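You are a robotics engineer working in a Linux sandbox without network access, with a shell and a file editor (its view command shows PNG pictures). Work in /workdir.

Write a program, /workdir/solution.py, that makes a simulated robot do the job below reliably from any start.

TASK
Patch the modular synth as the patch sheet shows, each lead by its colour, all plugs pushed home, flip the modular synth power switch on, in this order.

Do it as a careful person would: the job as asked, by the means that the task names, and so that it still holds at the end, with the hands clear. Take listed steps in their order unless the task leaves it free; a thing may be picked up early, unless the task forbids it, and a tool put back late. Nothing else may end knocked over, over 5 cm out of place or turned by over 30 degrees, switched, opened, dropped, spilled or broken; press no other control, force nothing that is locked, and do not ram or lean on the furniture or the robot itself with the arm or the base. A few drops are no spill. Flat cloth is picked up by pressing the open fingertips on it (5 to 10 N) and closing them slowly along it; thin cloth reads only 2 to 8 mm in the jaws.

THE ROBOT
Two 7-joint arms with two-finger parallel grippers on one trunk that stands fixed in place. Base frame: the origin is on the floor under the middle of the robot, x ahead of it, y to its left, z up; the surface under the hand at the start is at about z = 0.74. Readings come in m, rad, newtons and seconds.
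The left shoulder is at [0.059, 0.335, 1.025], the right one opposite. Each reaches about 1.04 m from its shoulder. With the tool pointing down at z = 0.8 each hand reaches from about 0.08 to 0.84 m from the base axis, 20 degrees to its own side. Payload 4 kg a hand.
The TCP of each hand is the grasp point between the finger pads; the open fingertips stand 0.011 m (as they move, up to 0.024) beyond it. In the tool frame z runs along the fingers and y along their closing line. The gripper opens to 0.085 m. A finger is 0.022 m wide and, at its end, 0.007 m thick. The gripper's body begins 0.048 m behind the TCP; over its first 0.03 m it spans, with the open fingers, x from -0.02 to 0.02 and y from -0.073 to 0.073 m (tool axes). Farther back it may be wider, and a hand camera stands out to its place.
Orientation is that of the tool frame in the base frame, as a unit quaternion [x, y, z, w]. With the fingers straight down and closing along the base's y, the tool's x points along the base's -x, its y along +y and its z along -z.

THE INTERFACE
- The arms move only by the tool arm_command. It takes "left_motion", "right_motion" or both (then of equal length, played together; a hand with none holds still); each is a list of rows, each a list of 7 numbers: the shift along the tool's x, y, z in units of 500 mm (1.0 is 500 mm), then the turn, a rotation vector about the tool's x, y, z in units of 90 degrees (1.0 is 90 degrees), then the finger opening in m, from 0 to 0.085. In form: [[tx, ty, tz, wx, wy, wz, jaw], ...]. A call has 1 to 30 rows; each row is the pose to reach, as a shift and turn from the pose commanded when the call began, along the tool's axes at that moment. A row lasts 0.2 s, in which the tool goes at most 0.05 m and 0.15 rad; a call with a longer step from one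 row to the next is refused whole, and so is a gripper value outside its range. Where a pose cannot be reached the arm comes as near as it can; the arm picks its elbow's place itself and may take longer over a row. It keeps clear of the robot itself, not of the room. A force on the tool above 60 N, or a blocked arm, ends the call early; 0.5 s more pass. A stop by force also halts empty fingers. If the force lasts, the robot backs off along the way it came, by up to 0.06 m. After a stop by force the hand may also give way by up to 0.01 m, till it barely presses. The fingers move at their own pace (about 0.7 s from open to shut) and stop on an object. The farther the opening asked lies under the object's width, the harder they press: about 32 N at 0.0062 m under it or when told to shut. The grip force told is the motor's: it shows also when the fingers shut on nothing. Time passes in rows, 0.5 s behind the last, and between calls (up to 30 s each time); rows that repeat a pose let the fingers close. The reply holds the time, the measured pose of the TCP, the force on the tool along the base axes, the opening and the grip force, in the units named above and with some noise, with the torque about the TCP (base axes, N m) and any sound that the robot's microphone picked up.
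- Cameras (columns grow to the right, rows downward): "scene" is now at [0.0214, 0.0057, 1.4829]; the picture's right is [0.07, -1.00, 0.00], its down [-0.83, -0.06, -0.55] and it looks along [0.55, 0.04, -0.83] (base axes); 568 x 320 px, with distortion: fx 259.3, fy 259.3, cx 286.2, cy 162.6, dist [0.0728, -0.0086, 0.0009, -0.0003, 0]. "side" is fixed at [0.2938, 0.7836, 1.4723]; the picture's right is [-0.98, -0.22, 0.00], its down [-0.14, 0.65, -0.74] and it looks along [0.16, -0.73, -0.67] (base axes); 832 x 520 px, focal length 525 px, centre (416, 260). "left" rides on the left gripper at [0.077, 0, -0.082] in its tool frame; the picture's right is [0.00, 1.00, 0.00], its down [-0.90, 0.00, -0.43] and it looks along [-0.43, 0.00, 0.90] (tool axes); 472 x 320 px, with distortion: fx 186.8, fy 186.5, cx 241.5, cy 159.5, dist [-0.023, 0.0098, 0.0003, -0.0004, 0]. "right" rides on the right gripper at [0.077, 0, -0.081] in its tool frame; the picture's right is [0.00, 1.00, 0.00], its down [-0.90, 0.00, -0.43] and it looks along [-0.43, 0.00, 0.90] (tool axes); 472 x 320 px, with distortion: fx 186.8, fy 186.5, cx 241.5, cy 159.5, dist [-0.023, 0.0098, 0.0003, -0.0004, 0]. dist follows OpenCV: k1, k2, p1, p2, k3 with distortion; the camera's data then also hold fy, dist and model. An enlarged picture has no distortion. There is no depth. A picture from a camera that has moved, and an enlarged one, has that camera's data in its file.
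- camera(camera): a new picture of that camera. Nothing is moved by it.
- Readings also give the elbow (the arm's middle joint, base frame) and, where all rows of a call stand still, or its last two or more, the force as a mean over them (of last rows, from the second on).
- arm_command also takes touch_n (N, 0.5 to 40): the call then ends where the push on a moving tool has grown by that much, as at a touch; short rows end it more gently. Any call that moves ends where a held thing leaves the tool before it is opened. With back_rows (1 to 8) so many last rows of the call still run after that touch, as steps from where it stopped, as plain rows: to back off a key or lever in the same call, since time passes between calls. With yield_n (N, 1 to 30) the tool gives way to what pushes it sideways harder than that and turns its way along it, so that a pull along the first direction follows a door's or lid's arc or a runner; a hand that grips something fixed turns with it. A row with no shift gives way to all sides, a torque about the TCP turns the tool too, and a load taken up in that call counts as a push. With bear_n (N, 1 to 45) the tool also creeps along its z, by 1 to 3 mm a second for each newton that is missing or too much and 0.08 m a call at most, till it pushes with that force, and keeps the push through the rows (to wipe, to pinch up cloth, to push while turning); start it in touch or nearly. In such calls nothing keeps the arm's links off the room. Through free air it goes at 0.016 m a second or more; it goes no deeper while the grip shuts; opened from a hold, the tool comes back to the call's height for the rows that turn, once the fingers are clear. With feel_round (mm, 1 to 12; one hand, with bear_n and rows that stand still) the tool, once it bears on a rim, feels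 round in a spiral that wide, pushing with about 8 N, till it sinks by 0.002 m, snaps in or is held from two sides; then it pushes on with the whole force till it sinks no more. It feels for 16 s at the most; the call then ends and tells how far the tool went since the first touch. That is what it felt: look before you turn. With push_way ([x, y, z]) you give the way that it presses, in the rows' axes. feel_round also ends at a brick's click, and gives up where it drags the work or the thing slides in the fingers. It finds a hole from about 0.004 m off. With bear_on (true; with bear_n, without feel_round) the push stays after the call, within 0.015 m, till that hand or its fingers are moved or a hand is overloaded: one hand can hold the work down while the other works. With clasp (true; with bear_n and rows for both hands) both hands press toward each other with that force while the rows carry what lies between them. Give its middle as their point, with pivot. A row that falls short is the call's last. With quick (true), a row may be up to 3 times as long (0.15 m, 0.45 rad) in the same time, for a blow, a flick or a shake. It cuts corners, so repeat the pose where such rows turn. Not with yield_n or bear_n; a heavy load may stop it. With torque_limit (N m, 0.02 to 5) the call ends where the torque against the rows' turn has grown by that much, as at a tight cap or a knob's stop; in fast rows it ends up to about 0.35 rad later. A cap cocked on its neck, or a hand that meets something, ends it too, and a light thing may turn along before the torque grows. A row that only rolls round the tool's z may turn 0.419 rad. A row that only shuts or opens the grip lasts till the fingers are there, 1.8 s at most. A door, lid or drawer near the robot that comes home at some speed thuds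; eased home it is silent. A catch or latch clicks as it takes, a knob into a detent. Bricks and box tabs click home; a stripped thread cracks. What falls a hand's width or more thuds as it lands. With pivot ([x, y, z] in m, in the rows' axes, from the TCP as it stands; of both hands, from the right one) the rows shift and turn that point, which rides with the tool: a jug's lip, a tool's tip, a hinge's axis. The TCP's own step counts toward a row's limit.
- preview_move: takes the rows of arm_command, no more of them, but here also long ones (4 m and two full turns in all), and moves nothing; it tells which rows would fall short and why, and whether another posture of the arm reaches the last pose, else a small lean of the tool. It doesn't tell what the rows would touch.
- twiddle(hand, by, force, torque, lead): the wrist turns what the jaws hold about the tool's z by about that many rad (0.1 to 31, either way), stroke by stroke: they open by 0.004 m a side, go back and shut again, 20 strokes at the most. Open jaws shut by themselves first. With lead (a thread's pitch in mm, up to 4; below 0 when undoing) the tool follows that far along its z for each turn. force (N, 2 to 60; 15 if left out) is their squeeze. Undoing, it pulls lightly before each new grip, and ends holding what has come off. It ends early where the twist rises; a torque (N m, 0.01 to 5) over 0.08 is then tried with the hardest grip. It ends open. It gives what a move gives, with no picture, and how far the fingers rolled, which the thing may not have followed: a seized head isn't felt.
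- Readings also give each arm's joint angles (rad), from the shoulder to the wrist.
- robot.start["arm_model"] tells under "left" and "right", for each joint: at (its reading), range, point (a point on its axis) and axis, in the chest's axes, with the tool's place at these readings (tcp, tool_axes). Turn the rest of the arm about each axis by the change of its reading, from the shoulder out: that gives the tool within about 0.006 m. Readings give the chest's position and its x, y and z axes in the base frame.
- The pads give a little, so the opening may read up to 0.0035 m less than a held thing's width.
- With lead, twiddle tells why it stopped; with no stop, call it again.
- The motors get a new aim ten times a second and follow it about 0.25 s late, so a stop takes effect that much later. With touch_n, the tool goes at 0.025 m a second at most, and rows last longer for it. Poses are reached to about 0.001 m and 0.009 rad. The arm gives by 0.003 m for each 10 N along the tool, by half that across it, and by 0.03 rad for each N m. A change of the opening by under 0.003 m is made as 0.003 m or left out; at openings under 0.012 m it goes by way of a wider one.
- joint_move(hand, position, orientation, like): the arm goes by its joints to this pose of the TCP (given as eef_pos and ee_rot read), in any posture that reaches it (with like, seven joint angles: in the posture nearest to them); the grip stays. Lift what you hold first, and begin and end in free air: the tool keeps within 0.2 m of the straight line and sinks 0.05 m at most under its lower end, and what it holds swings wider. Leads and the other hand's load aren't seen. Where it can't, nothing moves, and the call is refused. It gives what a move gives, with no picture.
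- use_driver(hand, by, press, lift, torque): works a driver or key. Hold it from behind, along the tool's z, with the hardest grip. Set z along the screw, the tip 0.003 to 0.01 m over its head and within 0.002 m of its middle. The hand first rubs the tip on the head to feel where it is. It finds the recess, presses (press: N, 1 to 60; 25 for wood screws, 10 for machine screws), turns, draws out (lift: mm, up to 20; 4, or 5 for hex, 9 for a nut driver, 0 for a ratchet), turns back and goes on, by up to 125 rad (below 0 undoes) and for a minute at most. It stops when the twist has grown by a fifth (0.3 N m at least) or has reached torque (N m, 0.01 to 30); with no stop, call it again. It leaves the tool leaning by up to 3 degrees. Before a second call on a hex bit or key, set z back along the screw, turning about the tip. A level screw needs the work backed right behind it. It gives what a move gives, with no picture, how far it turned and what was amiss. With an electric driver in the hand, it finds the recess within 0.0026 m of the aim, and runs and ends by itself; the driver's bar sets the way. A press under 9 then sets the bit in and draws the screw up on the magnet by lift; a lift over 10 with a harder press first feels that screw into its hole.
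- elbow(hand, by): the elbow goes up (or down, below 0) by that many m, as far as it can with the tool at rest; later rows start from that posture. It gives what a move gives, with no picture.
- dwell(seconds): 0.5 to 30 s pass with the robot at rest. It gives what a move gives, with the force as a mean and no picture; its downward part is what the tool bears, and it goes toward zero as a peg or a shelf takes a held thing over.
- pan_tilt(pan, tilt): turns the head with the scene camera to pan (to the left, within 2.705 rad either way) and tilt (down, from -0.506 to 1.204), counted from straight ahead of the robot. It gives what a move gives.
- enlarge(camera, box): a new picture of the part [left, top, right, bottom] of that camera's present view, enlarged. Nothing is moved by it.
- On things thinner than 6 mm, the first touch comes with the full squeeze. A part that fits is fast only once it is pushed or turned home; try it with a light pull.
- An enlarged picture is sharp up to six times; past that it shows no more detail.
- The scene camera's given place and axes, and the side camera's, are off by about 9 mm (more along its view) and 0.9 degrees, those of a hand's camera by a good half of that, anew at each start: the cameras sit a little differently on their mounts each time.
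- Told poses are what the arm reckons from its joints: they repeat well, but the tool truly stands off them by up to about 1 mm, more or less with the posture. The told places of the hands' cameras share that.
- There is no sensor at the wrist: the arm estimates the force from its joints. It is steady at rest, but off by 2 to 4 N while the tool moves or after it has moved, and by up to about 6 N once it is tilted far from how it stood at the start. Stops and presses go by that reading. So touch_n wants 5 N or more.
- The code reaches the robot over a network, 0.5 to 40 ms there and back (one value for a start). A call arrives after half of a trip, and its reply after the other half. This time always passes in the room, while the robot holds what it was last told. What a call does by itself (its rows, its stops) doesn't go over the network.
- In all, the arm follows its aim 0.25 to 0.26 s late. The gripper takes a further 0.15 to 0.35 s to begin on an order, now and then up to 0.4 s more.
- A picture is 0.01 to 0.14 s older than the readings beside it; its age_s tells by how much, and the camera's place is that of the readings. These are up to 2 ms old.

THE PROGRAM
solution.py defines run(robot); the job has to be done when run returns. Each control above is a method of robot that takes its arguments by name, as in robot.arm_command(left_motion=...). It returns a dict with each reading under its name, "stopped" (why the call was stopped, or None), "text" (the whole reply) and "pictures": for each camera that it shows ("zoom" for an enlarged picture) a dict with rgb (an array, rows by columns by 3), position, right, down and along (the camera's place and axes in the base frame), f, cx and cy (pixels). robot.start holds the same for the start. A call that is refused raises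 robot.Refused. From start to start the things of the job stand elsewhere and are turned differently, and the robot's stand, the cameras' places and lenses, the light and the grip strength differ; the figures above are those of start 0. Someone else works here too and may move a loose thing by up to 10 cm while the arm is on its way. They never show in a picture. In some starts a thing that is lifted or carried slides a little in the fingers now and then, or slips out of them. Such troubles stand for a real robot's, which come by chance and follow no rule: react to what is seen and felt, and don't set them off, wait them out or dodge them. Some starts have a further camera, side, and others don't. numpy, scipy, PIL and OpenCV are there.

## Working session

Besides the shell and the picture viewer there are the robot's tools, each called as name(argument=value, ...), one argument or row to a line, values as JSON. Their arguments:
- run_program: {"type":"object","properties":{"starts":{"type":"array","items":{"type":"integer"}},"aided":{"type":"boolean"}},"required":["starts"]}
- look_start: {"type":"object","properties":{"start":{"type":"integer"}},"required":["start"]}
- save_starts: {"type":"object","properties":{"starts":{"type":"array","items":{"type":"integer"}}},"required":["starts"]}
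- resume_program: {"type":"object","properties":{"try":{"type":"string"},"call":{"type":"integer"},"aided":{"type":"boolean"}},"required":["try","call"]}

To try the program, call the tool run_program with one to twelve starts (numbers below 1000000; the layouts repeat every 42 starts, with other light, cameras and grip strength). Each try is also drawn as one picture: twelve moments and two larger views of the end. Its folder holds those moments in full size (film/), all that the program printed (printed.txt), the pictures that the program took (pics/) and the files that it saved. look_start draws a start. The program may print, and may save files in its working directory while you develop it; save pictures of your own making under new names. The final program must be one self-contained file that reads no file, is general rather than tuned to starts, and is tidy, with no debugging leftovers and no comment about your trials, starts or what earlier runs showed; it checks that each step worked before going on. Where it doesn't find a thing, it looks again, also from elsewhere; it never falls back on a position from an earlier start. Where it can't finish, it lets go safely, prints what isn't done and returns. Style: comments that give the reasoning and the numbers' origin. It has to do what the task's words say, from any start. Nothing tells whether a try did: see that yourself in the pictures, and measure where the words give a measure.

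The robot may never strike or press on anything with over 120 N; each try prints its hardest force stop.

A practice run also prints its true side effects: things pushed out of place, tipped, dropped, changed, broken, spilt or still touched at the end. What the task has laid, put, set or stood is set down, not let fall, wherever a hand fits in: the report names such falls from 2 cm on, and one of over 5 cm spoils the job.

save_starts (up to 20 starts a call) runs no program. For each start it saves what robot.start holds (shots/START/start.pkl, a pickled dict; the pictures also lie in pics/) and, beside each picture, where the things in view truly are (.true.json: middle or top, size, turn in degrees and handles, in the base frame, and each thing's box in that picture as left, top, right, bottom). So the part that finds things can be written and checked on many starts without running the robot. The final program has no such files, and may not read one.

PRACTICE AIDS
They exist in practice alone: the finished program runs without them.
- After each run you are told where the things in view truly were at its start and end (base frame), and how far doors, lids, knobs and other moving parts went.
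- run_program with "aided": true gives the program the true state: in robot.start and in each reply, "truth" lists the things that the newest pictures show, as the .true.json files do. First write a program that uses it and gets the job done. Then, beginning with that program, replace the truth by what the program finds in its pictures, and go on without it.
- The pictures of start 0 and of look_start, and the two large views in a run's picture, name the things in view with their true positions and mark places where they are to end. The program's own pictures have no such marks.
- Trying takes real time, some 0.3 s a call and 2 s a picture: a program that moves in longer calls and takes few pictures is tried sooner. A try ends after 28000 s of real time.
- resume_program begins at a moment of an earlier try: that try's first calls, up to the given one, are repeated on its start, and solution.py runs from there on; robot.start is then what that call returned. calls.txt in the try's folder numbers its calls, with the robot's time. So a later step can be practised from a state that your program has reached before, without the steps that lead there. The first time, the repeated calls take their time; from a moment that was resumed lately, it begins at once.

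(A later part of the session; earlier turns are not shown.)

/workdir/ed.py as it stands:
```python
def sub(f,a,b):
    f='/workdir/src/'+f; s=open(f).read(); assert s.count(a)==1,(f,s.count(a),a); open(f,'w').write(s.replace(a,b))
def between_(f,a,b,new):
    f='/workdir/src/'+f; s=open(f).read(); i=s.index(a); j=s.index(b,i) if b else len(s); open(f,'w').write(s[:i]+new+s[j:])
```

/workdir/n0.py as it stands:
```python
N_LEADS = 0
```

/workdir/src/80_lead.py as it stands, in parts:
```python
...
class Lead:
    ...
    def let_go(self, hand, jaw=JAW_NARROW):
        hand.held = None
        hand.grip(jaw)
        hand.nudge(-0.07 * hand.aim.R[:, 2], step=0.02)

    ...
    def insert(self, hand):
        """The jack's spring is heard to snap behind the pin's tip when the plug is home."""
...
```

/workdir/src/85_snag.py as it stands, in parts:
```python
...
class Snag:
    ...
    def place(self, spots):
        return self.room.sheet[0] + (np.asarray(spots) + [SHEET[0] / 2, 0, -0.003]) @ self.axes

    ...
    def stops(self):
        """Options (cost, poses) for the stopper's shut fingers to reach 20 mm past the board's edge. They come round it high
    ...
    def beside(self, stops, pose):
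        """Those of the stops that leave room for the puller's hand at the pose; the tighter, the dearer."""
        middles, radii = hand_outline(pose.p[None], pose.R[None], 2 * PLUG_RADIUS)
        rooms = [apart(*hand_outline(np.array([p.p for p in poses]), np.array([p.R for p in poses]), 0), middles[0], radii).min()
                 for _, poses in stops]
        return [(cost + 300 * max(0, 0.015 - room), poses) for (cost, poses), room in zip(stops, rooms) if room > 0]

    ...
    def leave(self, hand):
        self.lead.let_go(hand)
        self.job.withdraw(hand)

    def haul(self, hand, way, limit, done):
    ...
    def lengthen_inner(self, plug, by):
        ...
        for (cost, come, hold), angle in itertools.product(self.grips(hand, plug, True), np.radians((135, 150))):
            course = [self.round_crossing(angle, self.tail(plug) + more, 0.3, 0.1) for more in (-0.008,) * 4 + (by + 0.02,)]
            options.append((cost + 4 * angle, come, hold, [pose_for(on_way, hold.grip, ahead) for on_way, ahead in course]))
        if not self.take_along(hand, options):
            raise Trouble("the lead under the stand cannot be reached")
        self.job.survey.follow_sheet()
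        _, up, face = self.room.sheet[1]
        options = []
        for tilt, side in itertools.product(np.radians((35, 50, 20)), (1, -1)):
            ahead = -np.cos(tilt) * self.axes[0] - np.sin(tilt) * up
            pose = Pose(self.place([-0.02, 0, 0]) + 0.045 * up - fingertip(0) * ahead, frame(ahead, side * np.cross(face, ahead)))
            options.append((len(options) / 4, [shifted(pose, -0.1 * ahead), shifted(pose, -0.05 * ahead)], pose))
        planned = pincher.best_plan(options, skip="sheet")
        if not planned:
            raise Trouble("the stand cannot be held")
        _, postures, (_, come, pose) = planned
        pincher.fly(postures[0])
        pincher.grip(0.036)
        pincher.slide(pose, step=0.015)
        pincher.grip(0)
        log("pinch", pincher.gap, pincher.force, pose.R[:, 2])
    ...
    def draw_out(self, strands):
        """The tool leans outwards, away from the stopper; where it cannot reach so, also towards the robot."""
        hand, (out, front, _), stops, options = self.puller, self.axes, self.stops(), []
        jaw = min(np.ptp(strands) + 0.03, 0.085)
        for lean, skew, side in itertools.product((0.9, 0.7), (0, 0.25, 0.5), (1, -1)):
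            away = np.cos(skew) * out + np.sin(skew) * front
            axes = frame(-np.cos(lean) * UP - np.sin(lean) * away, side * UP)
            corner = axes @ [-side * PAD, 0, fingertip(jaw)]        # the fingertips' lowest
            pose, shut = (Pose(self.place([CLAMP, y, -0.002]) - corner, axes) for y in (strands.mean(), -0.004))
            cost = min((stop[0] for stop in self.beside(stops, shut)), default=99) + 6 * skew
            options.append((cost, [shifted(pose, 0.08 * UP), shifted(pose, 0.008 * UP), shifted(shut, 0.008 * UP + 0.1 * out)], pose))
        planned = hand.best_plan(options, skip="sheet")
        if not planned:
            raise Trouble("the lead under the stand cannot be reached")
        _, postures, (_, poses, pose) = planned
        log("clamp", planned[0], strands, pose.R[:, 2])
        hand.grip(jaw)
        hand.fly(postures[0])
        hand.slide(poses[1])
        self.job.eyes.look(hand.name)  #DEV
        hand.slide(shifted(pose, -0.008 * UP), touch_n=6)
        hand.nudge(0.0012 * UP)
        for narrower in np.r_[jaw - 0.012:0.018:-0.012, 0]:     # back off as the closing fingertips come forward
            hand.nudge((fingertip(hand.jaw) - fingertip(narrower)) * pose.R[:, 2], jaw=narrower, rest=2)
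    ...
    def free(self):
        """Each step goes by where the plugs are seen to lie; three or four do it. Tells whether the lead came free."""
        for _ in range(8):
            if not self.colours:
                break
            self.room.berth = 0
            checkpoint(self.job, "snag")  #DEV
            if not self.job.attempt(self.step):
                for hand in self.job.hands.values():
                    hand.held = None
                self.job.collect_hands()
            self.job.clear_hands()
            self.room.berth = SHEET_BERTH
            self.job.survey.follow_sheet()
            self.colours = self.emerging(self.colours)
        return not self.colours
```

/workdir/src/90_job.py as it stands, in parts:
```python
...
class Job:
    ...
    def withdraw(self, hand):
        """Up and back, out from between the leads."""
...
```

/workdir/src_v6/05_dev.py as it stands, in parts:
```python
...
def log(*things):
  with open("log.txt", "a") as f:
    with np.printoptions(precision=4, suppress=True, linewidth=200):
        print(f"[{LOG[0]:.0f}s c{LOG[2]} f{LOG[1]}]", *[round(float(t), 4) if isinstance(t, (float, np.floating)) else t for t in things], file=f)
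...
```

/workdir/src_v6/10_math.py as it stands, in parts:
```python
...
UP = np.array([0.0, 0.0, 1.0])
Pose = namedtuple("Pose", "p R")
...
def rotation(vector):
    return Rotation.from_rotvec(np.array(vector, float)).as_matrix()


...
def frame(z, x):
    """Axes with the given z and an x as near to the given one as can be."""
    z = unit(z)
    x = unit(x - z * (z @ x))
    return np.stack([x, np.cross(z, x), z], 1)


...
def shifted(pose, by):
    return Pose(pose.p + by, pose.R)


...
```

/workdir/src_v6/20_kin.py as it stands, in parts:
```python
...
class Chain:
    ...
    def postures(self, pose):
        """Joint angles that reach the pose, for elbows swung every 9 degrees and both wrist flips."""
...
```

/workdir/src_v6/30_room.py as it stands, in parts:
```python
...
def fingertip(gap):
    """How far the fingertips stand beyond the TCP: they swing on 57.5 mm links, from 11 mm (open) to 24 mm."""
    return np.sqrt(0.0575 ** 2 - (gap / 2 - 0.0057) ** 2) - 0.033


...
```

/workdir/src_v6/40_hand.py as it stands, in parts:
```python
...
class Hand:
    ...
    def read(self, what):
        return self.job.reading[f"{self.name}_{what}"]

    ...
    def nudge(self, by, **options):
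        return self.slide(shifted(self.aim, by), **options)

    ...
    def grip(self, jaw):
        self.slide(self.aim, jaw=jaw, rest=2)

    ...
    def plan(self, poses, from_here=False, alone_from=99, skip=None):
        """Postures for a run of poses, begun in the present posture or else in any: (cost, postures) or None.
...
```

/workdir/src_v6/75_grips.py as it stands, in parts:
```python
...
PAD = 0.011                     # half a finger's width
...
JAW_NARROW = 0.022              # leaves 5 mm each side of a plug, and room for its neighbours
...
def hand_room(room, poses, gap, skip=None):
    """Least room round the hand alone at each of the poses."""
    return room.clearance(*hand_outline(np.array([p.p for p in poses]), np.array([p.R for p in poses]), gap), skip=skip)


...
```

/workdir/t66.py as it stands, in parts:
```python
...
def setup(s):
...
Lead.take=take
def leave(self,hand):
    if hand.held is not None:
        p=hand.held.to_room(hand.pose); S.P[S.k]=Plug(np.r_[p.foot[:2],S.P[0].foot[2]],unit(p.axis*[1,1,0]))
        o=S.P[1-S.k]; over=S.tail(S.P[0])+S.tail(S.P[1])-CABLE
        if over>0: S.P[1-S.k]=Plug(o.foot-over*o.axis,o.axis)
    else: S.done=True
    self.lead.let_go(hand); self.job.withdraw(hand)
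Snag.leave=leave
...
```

```bash
cd /workdir && cat > t68.py <<'EOF'
import sys; sys.argv=sys.argv[:1]
exec(open('t66.py').read())
for s in (23,19):
    F,j,S=setup(s); j.room.berth=0; hand=S.puller
    print(s,'corner',S.place([0,0,0]).round(3),S.axes.round(2))
    _,up,face=j.room.sheet[1]
    for h in (0.045,0.08,0.12):
      for tilt in (0,20,35,50,65):
        row=[]
        for yaw in (0,.2,.4):
          for side in (1,-1):
            t=np.radians(tilt); ahead=-np.cos(t)*S.axes[0]-np.sin(t)*up
            ahead=np.cos(yaw)*ahead-np.sin(yaw)*face
            pose=Pose(S.place([-0.02,0,0])+h*up-fingertip(0)*ahead,frame(ahead,side*np.cross(face,ahead)))
            ps=[shifted(pose,-0.1*ahead),shifted(pose,-0.05*ahead),pose]
            row.append('%s/%s'%([len(hand.chain.postures(p)) for p in ps],bool(hand.plan(ps[:2],skip='sheet',alone_from=0))*1))
        print(h,tilt,*row)
F,j,S=setup(3); j.room.berth=0; hand=S.puller; out,front,_=S.axes; stops=S.stops()
print('corner',S.place([0,0,0]).round(3),S.axes.round(2))
jaw=.06
for lean in (1.1,.9,.7,.5):
  for skew in (0,.25,.5,.75,1.0):
    row=[]
    for side in (1,-1):
        away=np.cos(skew)*out+np.sin(skew)*front
        axes=frame(-np.cos(lean)*UP-np.sin(lean)*away,side*UP)
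        corner=axes@[-side*PAD,0,fingertip(jaw)]
        pose,shut=(Pose(S.place([CLAMP,y,-.002])-corner,axes) for y in (0,-.004))
        ps=[shifted(pose,.08*UP),shifted(pose,.008*UP),shifted(shut,.008*UP+.1*out)]
        row.append('%s %s stop %.1f room %.3f'%([len(hand.chain.postures(p)) for p in ps],bool(hand.plan(ps,skip='sheet')),min((st[0] for st in S.beside(stops,shut)),default=99),hand_room(j.room,[ps[1]],jaw,'sheet')[0]))
    print(lean,skew,*row,sep=' | ')
EOF
OMP_NUM_THREADS=1 python t68.py
```

```text
23 corner [0.725 0.18  0.741] [[-0.09  1.   -0.  ]
 [-1.   -0.09  0.  ]
 [ 0.    0.    1.  ]]
0.045 0 [0, 72, 61]/0 [0, 72, 61]/0 [50, 50, 48]/0 [50, 50, 48]/0 [54, 54, 56]/1 [54, 54, 56]/0
0.045 20 [0, 0, 0]/0 [0, 0, 0]/0 [56, 52, 52]/1 [56, 52, 52]/1 [56, 54, 62]/1 [56, 54, 62]/1
0.045 35 [0, 0, 0]/0 [0, 0, 0]/0 [74, 58, 56]/1 [74, 57, 56]/1 [56, 60, 66]/1 [56, 60, 66]/1
0.045 50 [0, 0, 0]/0 [0, 0, 0]/0 [0, 0, 0]/0 [0, 0, 0]/0 [56, 66, 70]/1 [56, 66, 70]/1
0.045 65 [0, 0, 0]/0 [0, 0, 0]/0 [0, 0, 0]/0 [0, 0, 0]/0 [47, 58, 62]/1 [47, 58, 62]/1
0.08 0 [0, 0, 67]/0 [0, 0, 67]/0 [50, 50, 48]/1 [50, 50, 48]/0 [54, 54, 56]/1 [54, 54, 56]/1
0.08 20 [0, 0, 0]/0 [0, 0, 0]/0 [60, 56, 54]/1 [60, 56, 54]/1 [55, 56, 62]/1 [55, 56, 62]/1
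0.08 35 [0, 0, 0]/0 [0, 0, 0]/0 [0, 0, 55]/0 [0, 0, 55]/0 [56, 56, 64]/1 [56, 56, 64]/1
0.08 50 [0, 0, 0]/0 [0, 0, 0]/0 [0, 0, 0]/0 [0, 0, 0]/0 [58, 56, 64]/1 [58, 56, 64]/1
0.08 65 [0, 0, 0]/0 [0, 0, 0]/0 [0, 0, 0]/0 [0, 0, 0]/0 [0, 0, 40]/0 [0, 0, 40]/0
0.12 0 [0, 0, 0]/0 [0, 0, 0]/0 [52, 52, 50]/1 [52, 52, 50]/1 [54, 54, 60]/1 [54, 54, 60]/1
0.12 20 [0, 0, 0]/0 [0, 0, 0]/0 [74, 64, 58]/1 [74, 64, 58]/1 [56, 56, 64]/1 [56, 56, 64]/1
0.12 35 [0, 0, 0]/0 [0, 0, 0]/0 [0, 0, 0]/0 [0, 0, 0]/0 [58, 58, 56]/1 [58, 58, 57]/1
0.12 50 [0, 0, 0]/0 [0, 0, 0]/0 [0, 0, 0]/0 [0, 0, 0]/0 [0, 54, 51]/0 [0, 54, 51]/0
0.12 65 [0, 0, 0]/0 [0, 0, 0]/0 [0, 0, 0]/0 [0, 0, 0]/0 [0, 0, 0]/0 [0, 0, 0]/0
19 corner [ 0.659 -0.01   0.741] [[-0.15  0.99 -0.  ]
 [-0.99 -0.15  0.  ]
 [ 0.    0.    1.  ]]
0.045 0 [46, 48, 56]/0 [46, 48, 56]/0 [48, 54, 64]/0 [48, 54, 64]/0 [52, 61, 70]/1 [52, 62, 70]/0
0.045 20 [51, 58, 62]/1 [51, 58, 62]/1 [56, 61, 70]/1 [56, 61, 70]/1 [64, 68, 72]/1 [64, 68, 72]/1
0.045 35 [52, 58, 66]/1 [52, 58, 66]/1 [66, 70, 74]/1 [66, 70, 74]/1 [70, 74, 72]/1 [70, 74, 72]/1
0.045 50 [0, 0, 58]/0 [0, 0, 58]/0 [65, 70, 64]/1 [65, 70, 64]/1 [74, 73, 71]/1 [74, 73, 71]/1
0.045 65 [0, 0, 0]/0 [0, 0, 0]/0 [0, 61, 61]/0 [0, 61, 61]/0 [62, 62, 63]/1 [62, 62, 63]/1
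0.08 0 [46, 50, 56]/1 [46, 50, 56]/0 [48, 54, 66]/1 [48, 54, 66]/0 [54, 64, 70]/1 [54, 64, 70]/1
0.08 20 [51, 60, 62]/1 [51, 60, 62]/1 [56, 62, 68]/1 [56, 62, 68]/1 [68, 70, 74]/1 [68, 70, 74]/1
0.08 35 [48, 58, 63]/1 [48, 58, 63]/1 [66, 70, 74]/1 [66, 70, 74]/1 [72, 76, 74]/1 [72, 76, 74]/1
0.08 50 [0, 0, 0]/0 [0, 0, 0]/0 [62, 66, 60]/1 [62, 66, 60]/1 [73, 72, 68]/1 [73, 72, 68]/1
0.08 65 [0, 0, 0]/0 [0, 0, 0]/0 [0, 0, 0]/0 [0, 0, 0]/0 [62, 62, 63]/1 [62, 62, 63]/1
0.12 0 [46, 52, 58]/1 [46, 52, 58]/1 [50, 58, 67]/1 [50, 58, 67]/1 [60, 68, 74]/1 [60, 68, 74]/1
0.12 20 [48, 57, 65]/1 [49, 57, 65]/1 [59, 64, 72]/1 [59, 64, 72]/1 [70, 71, 75]/1 [70, 70, 75]/1
0.12 35 [44, 50, 54]/1 [44, 50, 54]/1 [64, 68, 70]/1 [64, 68, 70]/1 [72, 76, 74]/1 [72, 76, 74]/1
0.12 50 [0, 0, 0]/0 [0, 0, 0]/0 [54, 58, 58]/1 [54, 58, 58]/1 [72, 70, 66]/1 [72, 70, 66]/1
0.12 65 [0, 0, 0]/0 [0, 0, 0]/0 [0, 0, 0]/0 [0, 0, 0]/0 [61, 61, 62]/1 [61, 62, 62]/1
corner [0.818 0.214 0.742] [[ 0.14  0.99 -0.  ]
 [-0.99  0.14  0.  ]
 [ 0.    0.    1.  ]]
1.1 | 0 | [0, 0, 0] False stop 7.7 room 0.010 | [0, 0, 0] False stop 7.7 room -0.024
1.1 | 0.25 | [0, 0, 0] False stop 6.9 room 0.010 | [0, 0, 0] False stop 6.9 room -0.024
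1.1 | 0.5 | [62, 62, 0] False stop 6.0 room 0.010 | [62, 62, 0] False stop 6.0 room -0.024
1.1 | 0.75 | [62, 62, 67] True stop 6.1 room 0.010 | [62, 62, 67] False stop 6.1 room -0.024
1.1 | 1.0 | [72, 70, 64] True stop 7.3 room 0.010 | [72, 70, 64] False stop 7.3 room -0.024
0.9 | 0 | [0, 0, 0] False stop 8.1 room 0.031 | [0, 0, 0] False stop 8.1 room 0.004
0.9 | 0.25 | [0, 0, 0] False stop 7.4 room 0.031 | [0, 0, 0] False stop 7.4 room 0.004
0.9 | 0.5 | [58, 58, 0] False stop 6.5 room 0.031 | [58, 58, 0] False stop 6.5 room 0.004
0.9 | 0.75 | [66, 63, 62] True stop 7.8 room 0.031 | [66, 63, 62] True stop 7.8 room 0.004
0.9 | 1.0 | [70, 70, 62] True stop 99.0 room 0.031 | [70, 70, 62] True stop 99.0 room 0.004
0.7 | 0 | [0, 0, 0] False stop 8.3 room 0.031 | [0, 0, 0] False stop 8.3 room 0.031
0.7 | 0.25 | [0, 0, 0] False stop 7.7 room 0.031 | [0, 0, 0] False stop 7.7 room 0.031
0.7 | 0.5 | [56, 56, 0] False stop 8.3 room 0.031 | [56, 56, 0] False stop 8.3 room 0.031
0.7 | 0.75 | [68, 68, 60] True stop 99.0 room 0.031 | [68, 68, 60] True stop 99.0 room 0.031
0.7 | 1.0 | [74, 72, 62] True stop 99.0 room 0.031 | [74, 72, 62] True stop 99.0 room 0.031
0.5 | 0 | [0, 0, 0] False stop 9.6 room 0.030 | [0, 0, 0] False stop 9.3 room 0.030
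0.5 | 0.25 | [0, 0, 0] False stop 9.7 room 0.030 | [0, 0, 0] False stop 9.7 room 0.030
0.5 | 0.5 | [56, 56, 0] False stop 99.0 room 0.030 | [56, 56, 0] False stop 99.0 room 0.030
0.5 | 0.75 | [66, 66, 58] True stop 99.0 room 0.030 | [66, 66, 58] True stop 99.0 room 0.030
0.5 | 1.0 | [72, 72, 58] True stop 99.0 room 0.028 | [72, 72, 58] True stop 99.0 room 0.028
```

```bash
cd /workdir && cat sg.py
```

```text
import sys,re
# sg.py RUN : condensed snag log
out=''
for l in open(f'runs/{sys.argv[1]}/log.txt').read().split('\n'):
    w=l.split()
    if len(w)<4: continue
    k=w[3]; rest=l.split(']',1)[1].strip()
    if k=='pull': out+=f' {w[4]}'+('!' if 'True' in l else '')
    elif k=='span': out+=f' s{float(w[4])*1e3:.0f}:'
    elif k in('crossing','plugs','TROUBLE','sheet','gap','pinch','STOPPED','anchor','draw','pay','moved','free') or k=='=====': out+=f'\n{w[1]} '+re.sub(r'\s+',' ',re.sub(r'Plug\(.*?\)\)','',rest))[:110]
print(sys.argv[1]+out)
```

```bash
cd /workdir && cat > v/e1.py <<'EOF'
import sys; sys.path.insert(0,'/workdir')
from ed import *
sub('85_snag.py','''        for tilt, side in itertools.product(np.radians((35, 50, 20)), (1, -1)):
            ahead = -np.cos(tilt) * self.axes[0] - np.sin(tilt) * up
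            pose = Pose(self.place([-0.02, 0, 0]) + 0.045 * up - fingertip(0) * ahead, frame(ahead, side * np.cross(face, ahead)))
            options.append((len(options) / 4, [shifted(pose, -0.1 * ahead), shifted(pose, -0.05 * ahead)], pose))
''','''        for skew, tilt, side in itertools.product((0, 0.07, 0.14, 0.21), np.radians((35, 20, 50)), (1, -1)):
            # Askew the arm reaches further, and the stand turns a little in the fingers.
            ahead = -np.cos(tilt) * self.axes[0] - np.sin(tilt) * up
            axes = rotation(pincher.side * skew * UP) @ frame(ahead, side * np.cross(face, ahead))
            pose = Pose(self.place([-0.02, 0, 0]) + 0.045 * up - fingertip(0) * axes[:, 2], axes)
            options.append((len(options) / 2, [shifted(pose, -0.07 * axes[:, 2]), shifted(pose, -0.04 * axes[:, 2])], pose))
''')
sub('85_snag.py','''        jaw = min(np.ptp(strands) + 0.03, 0.085)
        for lean, skew, side in itertools.product((0.9, 0.7), (0, 0.25, 0.5), (1, -1)):
''','''        for lean, skew, side in itertools.product((0.9, 0.7, 1.05), (0, 0.25, 0.5, 0.65, 0.8), (1, -1)):
            jaw = min((np.ptp(strands) + 0.03 + 2 * PAD * np.sin(skew)) / np.cos(skew), 0.085)
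''')
sub('85_snag.py','''shifted(shut, 0.008 * UP + 0.1 * out)], pose))''','''shifted(shut, 0.008 * UP + 0.1 * out)], pose, jaw))''')
sub('85_snag.py','''        _, postures, (_, poses, pose) = planned
        log("clamp"''','''        _, postures, (_, poses, pose, jaw) = planned
        log("clamp"''')
EOF
python v/e1.py; export OMP_NUM_THREADS=1; (timeout 500 python t66.py 3 8 > v/t3.txt 2>&1 &) ; timeout 500 python t66.py 23 19 38 > v/t23.txt 2>&1; sleep 5; head -30 v/t3.txt; head -50 v/t23.txt
```

```text
== 3
   plugs ['pink'] [ 0.04  -0.035  0.004] [-0.255  0.04   0.004] 0.036 0.084 0.223
   take left 8.274 (array([0.019, 0.   , 0.02 ]), array([1., 0., 0.])) [ 0.272 -0.115 -0.955] 0 0.022 [ 0.293 -0.041 -0.955]
   plugs ['pink'] [0.03  0.035 0.004] [-0.247  0.038  0.004] 0.036 0.075 0.215
   take left 21.006 (array([0.016, 0.   , 0.017]), array([ 0.91,  0.  , -0.42])) [ 0. -0. -1.] 0 0.022 [ 0.387 -0.48  -0.788]
   stop 9.098 [ 0.84   0.34  -0.423]
   plugs ['pink'] [ 0.112 -0.008  0.004] [-0.177  0.019  0.004] 0.036 0.148 0.142
   take left 11.114 (array([0.016, 0.   , 0.017]), array([ 0.91,  0.  , -0.42])) [ 0.  0. -1.] 0.55 0.034 [ 0.245 -0.459 -0.854]
   plugs ['pink'] [ 0.112 -0.008  0.004] [0.097 0.013 0.004] 0.036 0.148 0.134
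   clamp 12.806 [-0.005  0.019] [ 0.425 -0.756 -0.498]
   stop 5.588 [ 0.84   0.34  -0.423]
True True 4 s cpu 192
== 8
   plugs ['pink'] [ 0.15  -0.09   0.004] [-0.11   0.05   0.004] 0.015 0.188 0.107
   take left 5.289 (array([0.016, 0.   , 0.032]), array([0.91, 0.  , 0.42])) [ 0.  0. -1.] 0 0.022 [ 0.134  0.46  -0.878]
   plugs ['pink'] [ 0.15  -0.09   0.004] [0.083 0.01  0.004] 0.015 0.188 0.099
   clamp 3.511 [-0.035  0.016] [ 0.167 -0.765 -0.622]
   stop 0.391 [ 0.8    0.174 -0.574]
True True 2 s cpu 109
== 23
   plugs ['pink'] [ 0.1   -0.075  0.004] [-0.16   0.035  0.004] 0.086 0.201 0.082
   take right 17.692 (array([0.044, 0.   , 0.02 ]), array([1., 0., 0.])) [ 0.286 -0.076 -0.955] 0 0.022 [ 0.294  0.026 -0.955]
   pinch 0.008 [0. 0. 0.] [ 0.047 -0.954 -0.296]
   plugs ['pink'] [ 0.049 -0.061  0.004] [-0.211  0.068  0.004] 0.086 0.148 0.143
   take left 5.131 (array([0.016, 0.   , 0.032]), array([0.91, 0.  , 0.42])) [ 0.  0. -1.] 0 0.022 [ 0.191  0.439 -0.878]
   plugs ['pink'] [ 0.049 -0.061  0.004] [0.047 0.013 0.004] 0.086 0.148 0.134
   TROUBLE the lead under the stand cannot be reached
   plugs ['pink'] [ 0.049 -0.061  0.004] [0.047 0.013 0.004] 0.086 0.148 0.134
   TROUBLE the lead under the stand cannot be reached
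   plugs ['pink'] [ 0.049 -0.061  0.004] [0.047 0.013 0.004] 0.086 0.148 0.134
   TROUBLE the lead under the stand cannot be reached
   plugs ['pink'] [ 0.049 -0.061  0.004] [0.047 0.013 0.004] 0.086 0.148 0.134
   TROUBLE the lead under the stand cannot be reached
   plugs ['pink'] [ 0.049 -0.061  0.004] [0.047 0.013 0.004] 0.086 0.148 0.134
   TROUBLE the lead under the stand cannot be reached
   plugs ['pink'] [ 0.049 -0.061  0.004] [0.047 0.013 0.004] 0.086 0.148 0.134
   TROUBLE the lead under the stand cannot be reached
True False 9 s cpu 117
== 19
   plugs ['pink'] [ 0.17  -0.135  0.004] [-0.08   0.025  0.004] 0.04 0.25 0.047
   take right 19.05 (array([0.019, 0.   , 0.02 ]), array([1., 0., 0.])) [ 0.  0. -1.] 0 0.022 [ 0.292  0.044 -0.955]
   pinch 0.008 [0. 0. 0.] [-0.155 -0.852 -0.5  ]
   plugs ['pink'] [ 0.105 -0.09   0.004] [-0.128  0.081  0.004] 0.04 0.171 0.119
   take left 5.032 (array([0.016, 0.   , 0.032]), array([0.91, 0.  , 0.42])) [ 0.  0. -1.] 0 0.022 [ 0.164  0.45  -0.878]
   plugs ['pink'] [ 0.105 -0.09   0.004] [0.071 0.011 0.004] 0.04 0.171 0.111
   take left 1.909 (array([0.016, 0.   , 0.032]), array([0.91, 0.  , 0.42])) [-0. -0. -1.] 0 0.022 [-0.021  0.422 -0.906]
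   short left [-0.0094 -0.0143  0.0574 -0.0262 -0.0314  0.0304] [ 0.52    1.2961  0.2139  0.0349 -2.9239 -2.042   1.1967]
   plugs ['pink'] [ 0.122 -0.016  0.004] [0.071 0.011 0.004] 0.04 0.163 0.111
   clamp 2.158 [-0.009  0.019] [ 0.13  -0.858 -0.498]
   stop 0.167 [ 0.699  0.106 -0.707]
True True 5 s cpu 184
== 38
   plugs ['pink'] [ 0.04  -0.025  0.004] [-0.255  0.055  0.004] 0.048 0.092 0.214
   take left 17.571 (array([0.016, 0.   , 0.017]), array([ 0.91,  0.  , -0.42])) [-0. -0. -1.] 0 0.022 [-0.002 -0.423 -0.906]
   stop 7.27 [ 0.856  0.299 -0.423]
   short left [ 0.0179  0.0168  0.07    0.0725 -0.141  -0.0573] [-0.3979  1.3274  0.0009  0.0349 -0.4815  2.042  -1.4197]
   plugs ['pink'] [ 0.104 -0.009  0.004] [-0.18   0.039  0.004] 0.048 0.153 0.137
   take left 2.976 (array([0.019, 0.   , 0.02 ]), array([1., 0., 0.])) [ 0.  0. -1.] 0 0.022 [-0.  0. -1.]
   plugs ['pink'] [ 0.104 -0.009  0.004] [0.081 0.013 0.004] 0.048 0.153 0.129
   clamp 7.413 [-0.006  0.02 ] [ 0.276 -0.822 -0.498]
   stop 3.089 [ 0.856  0.299 -0.423]
True True 5 s cpu 171
```

```bash
cd /workdir && cat > v/e1.py <<'EOF'
import sys; sys.path.insert(0,'/workdir')
from ed import *
sub('85_snag.py','''        self.lead.let_go(hand)
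        self.job.withdraw(hand)
''','''        hand.held = None
        hand.grip(JAW_NARROW + 0.008)
        hand.nudge(-0.02 * hand.aim.R[:, 2], step=0.01)
        self.job.withdraw(hand)
''')
EOF
python v/e1.py; sed -i 's/self.lead.let_go(hand); self.job.withdraw(hand)/_leave(self,hand)/; s/^def leave(self,hand):/_leave=Snag.leave\ndef leave(self,hand):/' t66.py; export OMP_NUM_THREADS=1; timeout 500 python t66.py 19 38 | grep -c short; ./build.sh n0.py && echo ok
```

```text
1
ok
```

run_program(
  starts=[3,8,19,23,38],
)

```text
start 3: the program ran to its end; ended at 336 s after 229 calls; force stops 0; side effects: none; picture: runs/053_start3/film.png
truly, at the start (base frame, m): yellow patch lead middle [0.353, 0.203, 0.743]; yellow plug middle [0.353, 0.377, 0.746], turned -5.0 degrees; yellow plug middle [0.352, 0.029, 0.746], turned -5.0 degrees; blue patch lead middle [0.384, -0.346, 0.743]; blue plug middle [0.357, -0.174, 0.746], turned 5.0 degrees; blue plug middle [0.411, -0.518, 0.746], turned 5.0 degrees; green patch lead middle [0.398, 0.181, 0.743]; green plug middle [0.414, 0.354, 0.746], turned -10.0 degrees; green plug middle [0.381, 0.008, 0.746], turned -9.0 degrees; red patch lead middle [0.375, -0.2, 0.743]; red plug middle [0.331, -0.032, 0.746], turned 10.0 degrees; red plug middle [0.419, -0.369, 0.746], turned 11.0 degrees; purple patch lead middle [0.678, 0.194, 0.743]; purple plug middle [0.736, 0.358, 0.746], turned -23.0 degrees; purple plug middle [0.621, 0.03, 0.746], turned -24.0 degrees; orange patch lead middle [0.609, -0.261, 0.743]
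truly, at the end (base frame, m): yellow patch lead middle [0.353, 0.203, 0.743]; yellow plug middle [0.353, 0.377, 0.746], turned -5.0 degrees; yellow plug middle [0.352, 0.029, 0.746], turned -5.0 degrees; blue patch lead middle [0.384, -0.346, 0.743]; blue plug middle [0.357, -0.174, 0.746], turned 5.0 degrees; blue plug middle [0.411, -0.518, 0.746], turned 5.0 degrees; green patch lead middle [0.398, 0.181, 0.743]; green plug middle [0.414, 0.354, 0.746], turned -10.0 degrees; green plug middle [0.381, 0.008, 0.746], turned -9.0 degrees; red patch lead middle [0.375, -0.2, 0.743]; red plug middle [0.331, -0.032, 0.746], turned 10.0 degrees; red plug middle [0.419, -0.369, 0.746], turned 11.0 degrees; purple patch lead middle [0.678, 0.194, 0.743]; purple plug middle [0.736, 0.358, 0.746], turned -20.0 degrees; purple plug middle [0.621, 0.03, 0.746], turned -19.0 degrees; orange patch lead middle [0.609, -0.261, 0.743]
Not done: the power is not seen to be on; leads still to be patched: none. Last trouble: None.

start 8: the program ran to its end; ended at 340 s after 264 calls; force stops 0; side effects: none; picture: runs/053_start8/film.png
truly, at the start (base frame, m): yellow patch lead middle [0.335, 0.236, 0.743]; yellow plug middle [0.344, 0.409, 0.746], turned -8.0 degrees; yellow plug middle [0.326, 0.062, 0.746], turned -8.0 degrees; blue patch lead middle [0.331, -0.187, 0.743]; blue plug middle [0.329, -0.013, 0.746], turned -4.0 degrees; blue plug middle [0.333, -0.361, 0.746], turned -3.0 degrees; green patch lead middle [0.377, 0.213, 0.743]; green plug middle [0.391, 0.386, 0.746], turned -9.0 degrees; green plug middle [0.363, 0.039, 0.746], turned -8.0 degrees; red patch lead middle [0.389, -0.222, 0.743]; red plug middle [0.381, -0.048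, 0.746], turned -1.0 degrees; red plug middle [0.398, -0.396, 0.746], turned -1.0 degrees; purple patch lead middle [0.631, 0.24, 0.743]; purple plug middle [0.625, 0.414, 0.746], turned -1.0 degrees; purple plug middle [0.639, 0.066, 0.746], turned -2.0 degrees; orange patch lead middle [0.687, -0.224, 0.743]
truly, at the end (base frame, m): yellow patch lead middle [0.335, 0.236, 0.743]; yellow plug middle [0.344, 0.409, 0.746], turned -8.0 degrees; yellow plug middle [0.326, 0.062, 0.746], turned -8.0 degrees; blue patch lead middle [0.331, -0.187, 0.743]; blue plug middle [0.329, -0.013, 0.746], turned -4.0 degrees; blue plug middle [0.333, -0.361, 0.746], turned -3.0 degrees; green patch lead middle [0.377, 0.213, 0.743]; green plug middle [0.391, 0.386, 0.746], turned -9.0 degrees; green plug middle [0.363, 0.039, 0.746], turned -8.0 degrees; red patch lead middle [0.389, -0.222, 0.743]; red plug middle [0.381, -0.048, 0.746], turned -1.0 degrees; red plug middle [0.398, -0.396, 0.746], turned -1.0 degrees; purple patch lead middle [0.631, 0.24, 0.743]; purple plug middle [0.625, 0.414, 0.746], turned -1.0 degrees; purple plug middle [0.639, 0.066, 0.746], turned -2.0 degrees; orange patch lead middle [0.687, -0.224, 0.743]
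Not done: the power is not seen to be on; leads still to be patched: none. Last trouble: None.

start 19: the program ran to its end; ended at 404 s after 307 calls; force stops 0; side effects: none; picture: runs/053_start19/film.png
truly, at the start (base frame, m): yellow patch lead middle [0.243, 0.12, 0.743]; yellow plug middle [0.25, 0.294, 0.746], turned -7.0 degrees; yellow plug middle [0.236, -0.053, 0.746], turned -7.0 degrees; blue patch lead middle [0.239, -0.316, 0.743]; blue plug middle [0.251, -0.142, 0.746], turned -8.0 degrees; blue plug middle [0.227, -0.489, 0.746], turned -8.0 degrees; green patch lead middle [0.276, 0.145, 0.743]; green plug middle [0.286, 0.319, 0.746], turned -8.0 degrees; green plug middle [0.264, -0.028, 0.746], turned -7.0 degrees; red patch lead middle [0.282, -0.307, 0.743]; red plug middle [0.282, -0.133, 0.746], turned -4.0 degrees; red plug middle [0.282, -0.481, 0.746], turned -3.0 degrees; purple patch lead middle [0.492, 0.126, 0.743]; purple plug middle [0.464, 0.297, 0.746], turned 6.0 degrees; purple plug middle [0.522, -0.046, 0.746], turned 5.0 degrees; orange patch lead middle [0.602, -0.277, 0.743]
truly, at the end (base frame, m): yellow patch lead middle [0.243, 0.12, 0.743]; yellow plug middle [0.25, 0.294, 0.746], turned -7.0 degrees; yellow plug middle [0.236, -0.053, 0.746], turned -7.0 degrees; blue patch lead middle [0.239, -0.316, 0.743]; blue plug middle [0.251, -0.142, 0.746], turned -8.0 degrees; blue plug middle [0.227, -0.489, 0.746], turned -8.0 degrees; green patch lead middle [0.276, 0.145, 0.743]; green plug middle [0.286, 0.319, 0.746], turned -8.0 degrees; green plug middle [0.264, -0.028, 0.746], turned -7.0 degrees; red patch lead middle [0.282, -0.307, 0.743]; red plug middle [0.282, -0.133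, 0.746], turned -4.0 degrees; red plug middle [0.282, -0.481, 0.746], turned -3.0 degrees; purple patch lead middle [0.492, 0.126, 0.743]; purple plug middle [0.464, 0.297, 0.746], turned 6.0 degrees; purple plug middle [0.522, -0.046, 0.746], turned 5.0 degrees; orange patch lead middle [0.574, -0.286, 0.743]
Not done: the power is not seen to be on; leads still to be patched: none. Last trouble: None.

start 23: the program ran to its end; ended at 463 s after 307 calls; force stops 0; side effects: none; picture: runs/053_start23/film.png
truly, at the start (base frame, m): yellow patch lead middle [0.345, 0.187, 0.743]; yellow plug middle [0.354, 0.361, 0.746], turned -7.0 degrees; yellow plug middle [0.337, 0.014, 0.746], turned -7.0 degrees; blue patch lead middle [0.372, -0.314, 0.744]; blue plug middle [0.315, -0.151, 0.746], turned -78.0 degrees; blue plug middle [0.429, -0.478, 0.746], turned 14.0 degrees; green patch lead middle [0.389, 0.202, 0.743]; green plug middle [0.4, 0.376, 0.746], turned -8.0 degrees; green plug middle [0.378, 0.028, 0.746], turned -7.0 degrees; red patch lead middle [0.362, -0.242, 0.743]; red plug middle [0.36, -0.07, 0.746], turned 1.0 degrees; red plug middle [0.365, -0.414, 0.746], turned 4.0 degrees; purple patch lead middle [0.645, 0.165, 0.743]; purple plug middle [0.641, 0.338, 0.746], turned -2.0 degrees; purple plug middle [0.65, -0.01, 0.746], turned -3.0 degrees; orange patch lead middle [0.623, -0.303, 0.743]
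truly, at the end (base frame, m): yellow patch lead middle [0.345, 0.187, 0.743]; yellow plug middle [0.354, 0.361, 0.746], turned -7.0 degrees; yellow plug middle [0.337, 0.014, 0.746], turned -7.0 degrees; blue patch lead middle [0.372, -0.314, 0.744]; blue plug middle [0.315, -0.151, 0.746], turned -78.0 degrees; blue plug middle [0.429, -0.478, 0.746], turned 14.0 degrees; green patch lead middle [0.389, 0.202, 0.743]; green plug middle [0.4, 0.376, 0.746], turned -8.0 degrees; green plug middle [0.378, 0.028, 0.746], turned -7.0 degrees; red patch lead middle [0.362, -0.242, 0.743]; red plug middle [0.36, -0.07, 0.746], turned 1.0 degrees; red plug middle [0.365, -0.414, 0.746], turned 4.0 degrees; purple patch lead middle [0.637, 0.165, 0.743]; purple plug middle [0.641, 0.339, 0.746], turned 0.0 degrees; purple plug middle [0.608, -0.006, 0.746], turned -19.0 degrees; orange patch lead middle [0.581, -0.297, 0.743]
Not done: the power is not seen to be on; leads still to be patched: none. Last trouble: the lead under the stand cannot be reached.

start 38: the program ran to its end; ended at 384 s after 295 calls; force stops 0; side effects: none; picture: runs/053_start38/film.png
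truly, at the start (base frame, m): yellow patch lead middle [0.332, 0.301, 0.743]; yellow plug middle [0.368, 0.472, 0.746], turned -17.0 degrees; yellow plug middle [0.295, 0.131, 0.746], turned -17.0 degrees; blue patch lead middle [0.29, -0.216, 0.743]; blue plug middle [0.3, -0.042, 0.746], turned -8.0 degrees; blue plug middle [0.278, -0.39, 0.746], turned -8.0 degrees; green patch lead middle [0.292, 0.231, 0.743]; green plug middle [0.306, 0.404, 0.746], turned -9.0 degrees; green plug middle [0.278, 0.057, 0.746], turned -8.0 degrees; red patch lead middle [0.323, -0.102, 0.743]; red plug middle [0.329, 0.072, 0.746], turned -6.0 degrees; red plug middle [0.316, -0.276, 0.746], turned -6.0 degrees; purple patch lead middle [0.693, 0.206, 0.744]; purple plug middle [0.722, 0.376, 0.746], turned -14.0 degrees; purple plug middle [0.663, 0.034, 0.746], turned 170.0 degrees; orange patch lead middle [0.592, -0.126, 0.743]
truly, at the end (base frame, m): yellow patch lead middle [0.332, 0.301, 0.743]; yellow plug middle [0.368, 0.472, 0.746], turned -17.0 degrees; yellow plug middle [0.295, 0.131, 0.746], turned -17.0 degrees; blue patch lead middle [0.29, -0.216, 0.743]; blue plug middle [0.3, -0.042, 0.746], turned -8.0 degrees; blue plug middle [0.278, -0.39, 0.746], turned -8.0 degrees; green patch lead middle [0.292, 0.231, 0.743]; green plug middle [0.306, 0.404, 0.746], turned -9.0 degrees; green plug middle [0.278, 0.057, 0.746], turned -8.0 degrees; red patch lead middle [0.323, -0.102, 0.743]; red plug middle [0.329, 0.072, 0.746], turned -6.0 degrees; red plug middle [0.316, -0.276, 0.746], turned -6.0 degrees; purple patch lead middle [0.697, 0.328, 0.745]; purple plug middle [0.71, 0.38, 0.746], turned 15.0 degrees; purple plug middle [0.7, 0.456, 0.746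], turned -19.0 degrees; orange patch lead middle [0.592, -0.126, 0.743]
Not done: the power is not seen to be on; leads still to be patched: none. Last trouble: the plug slipped from the left hand.
```

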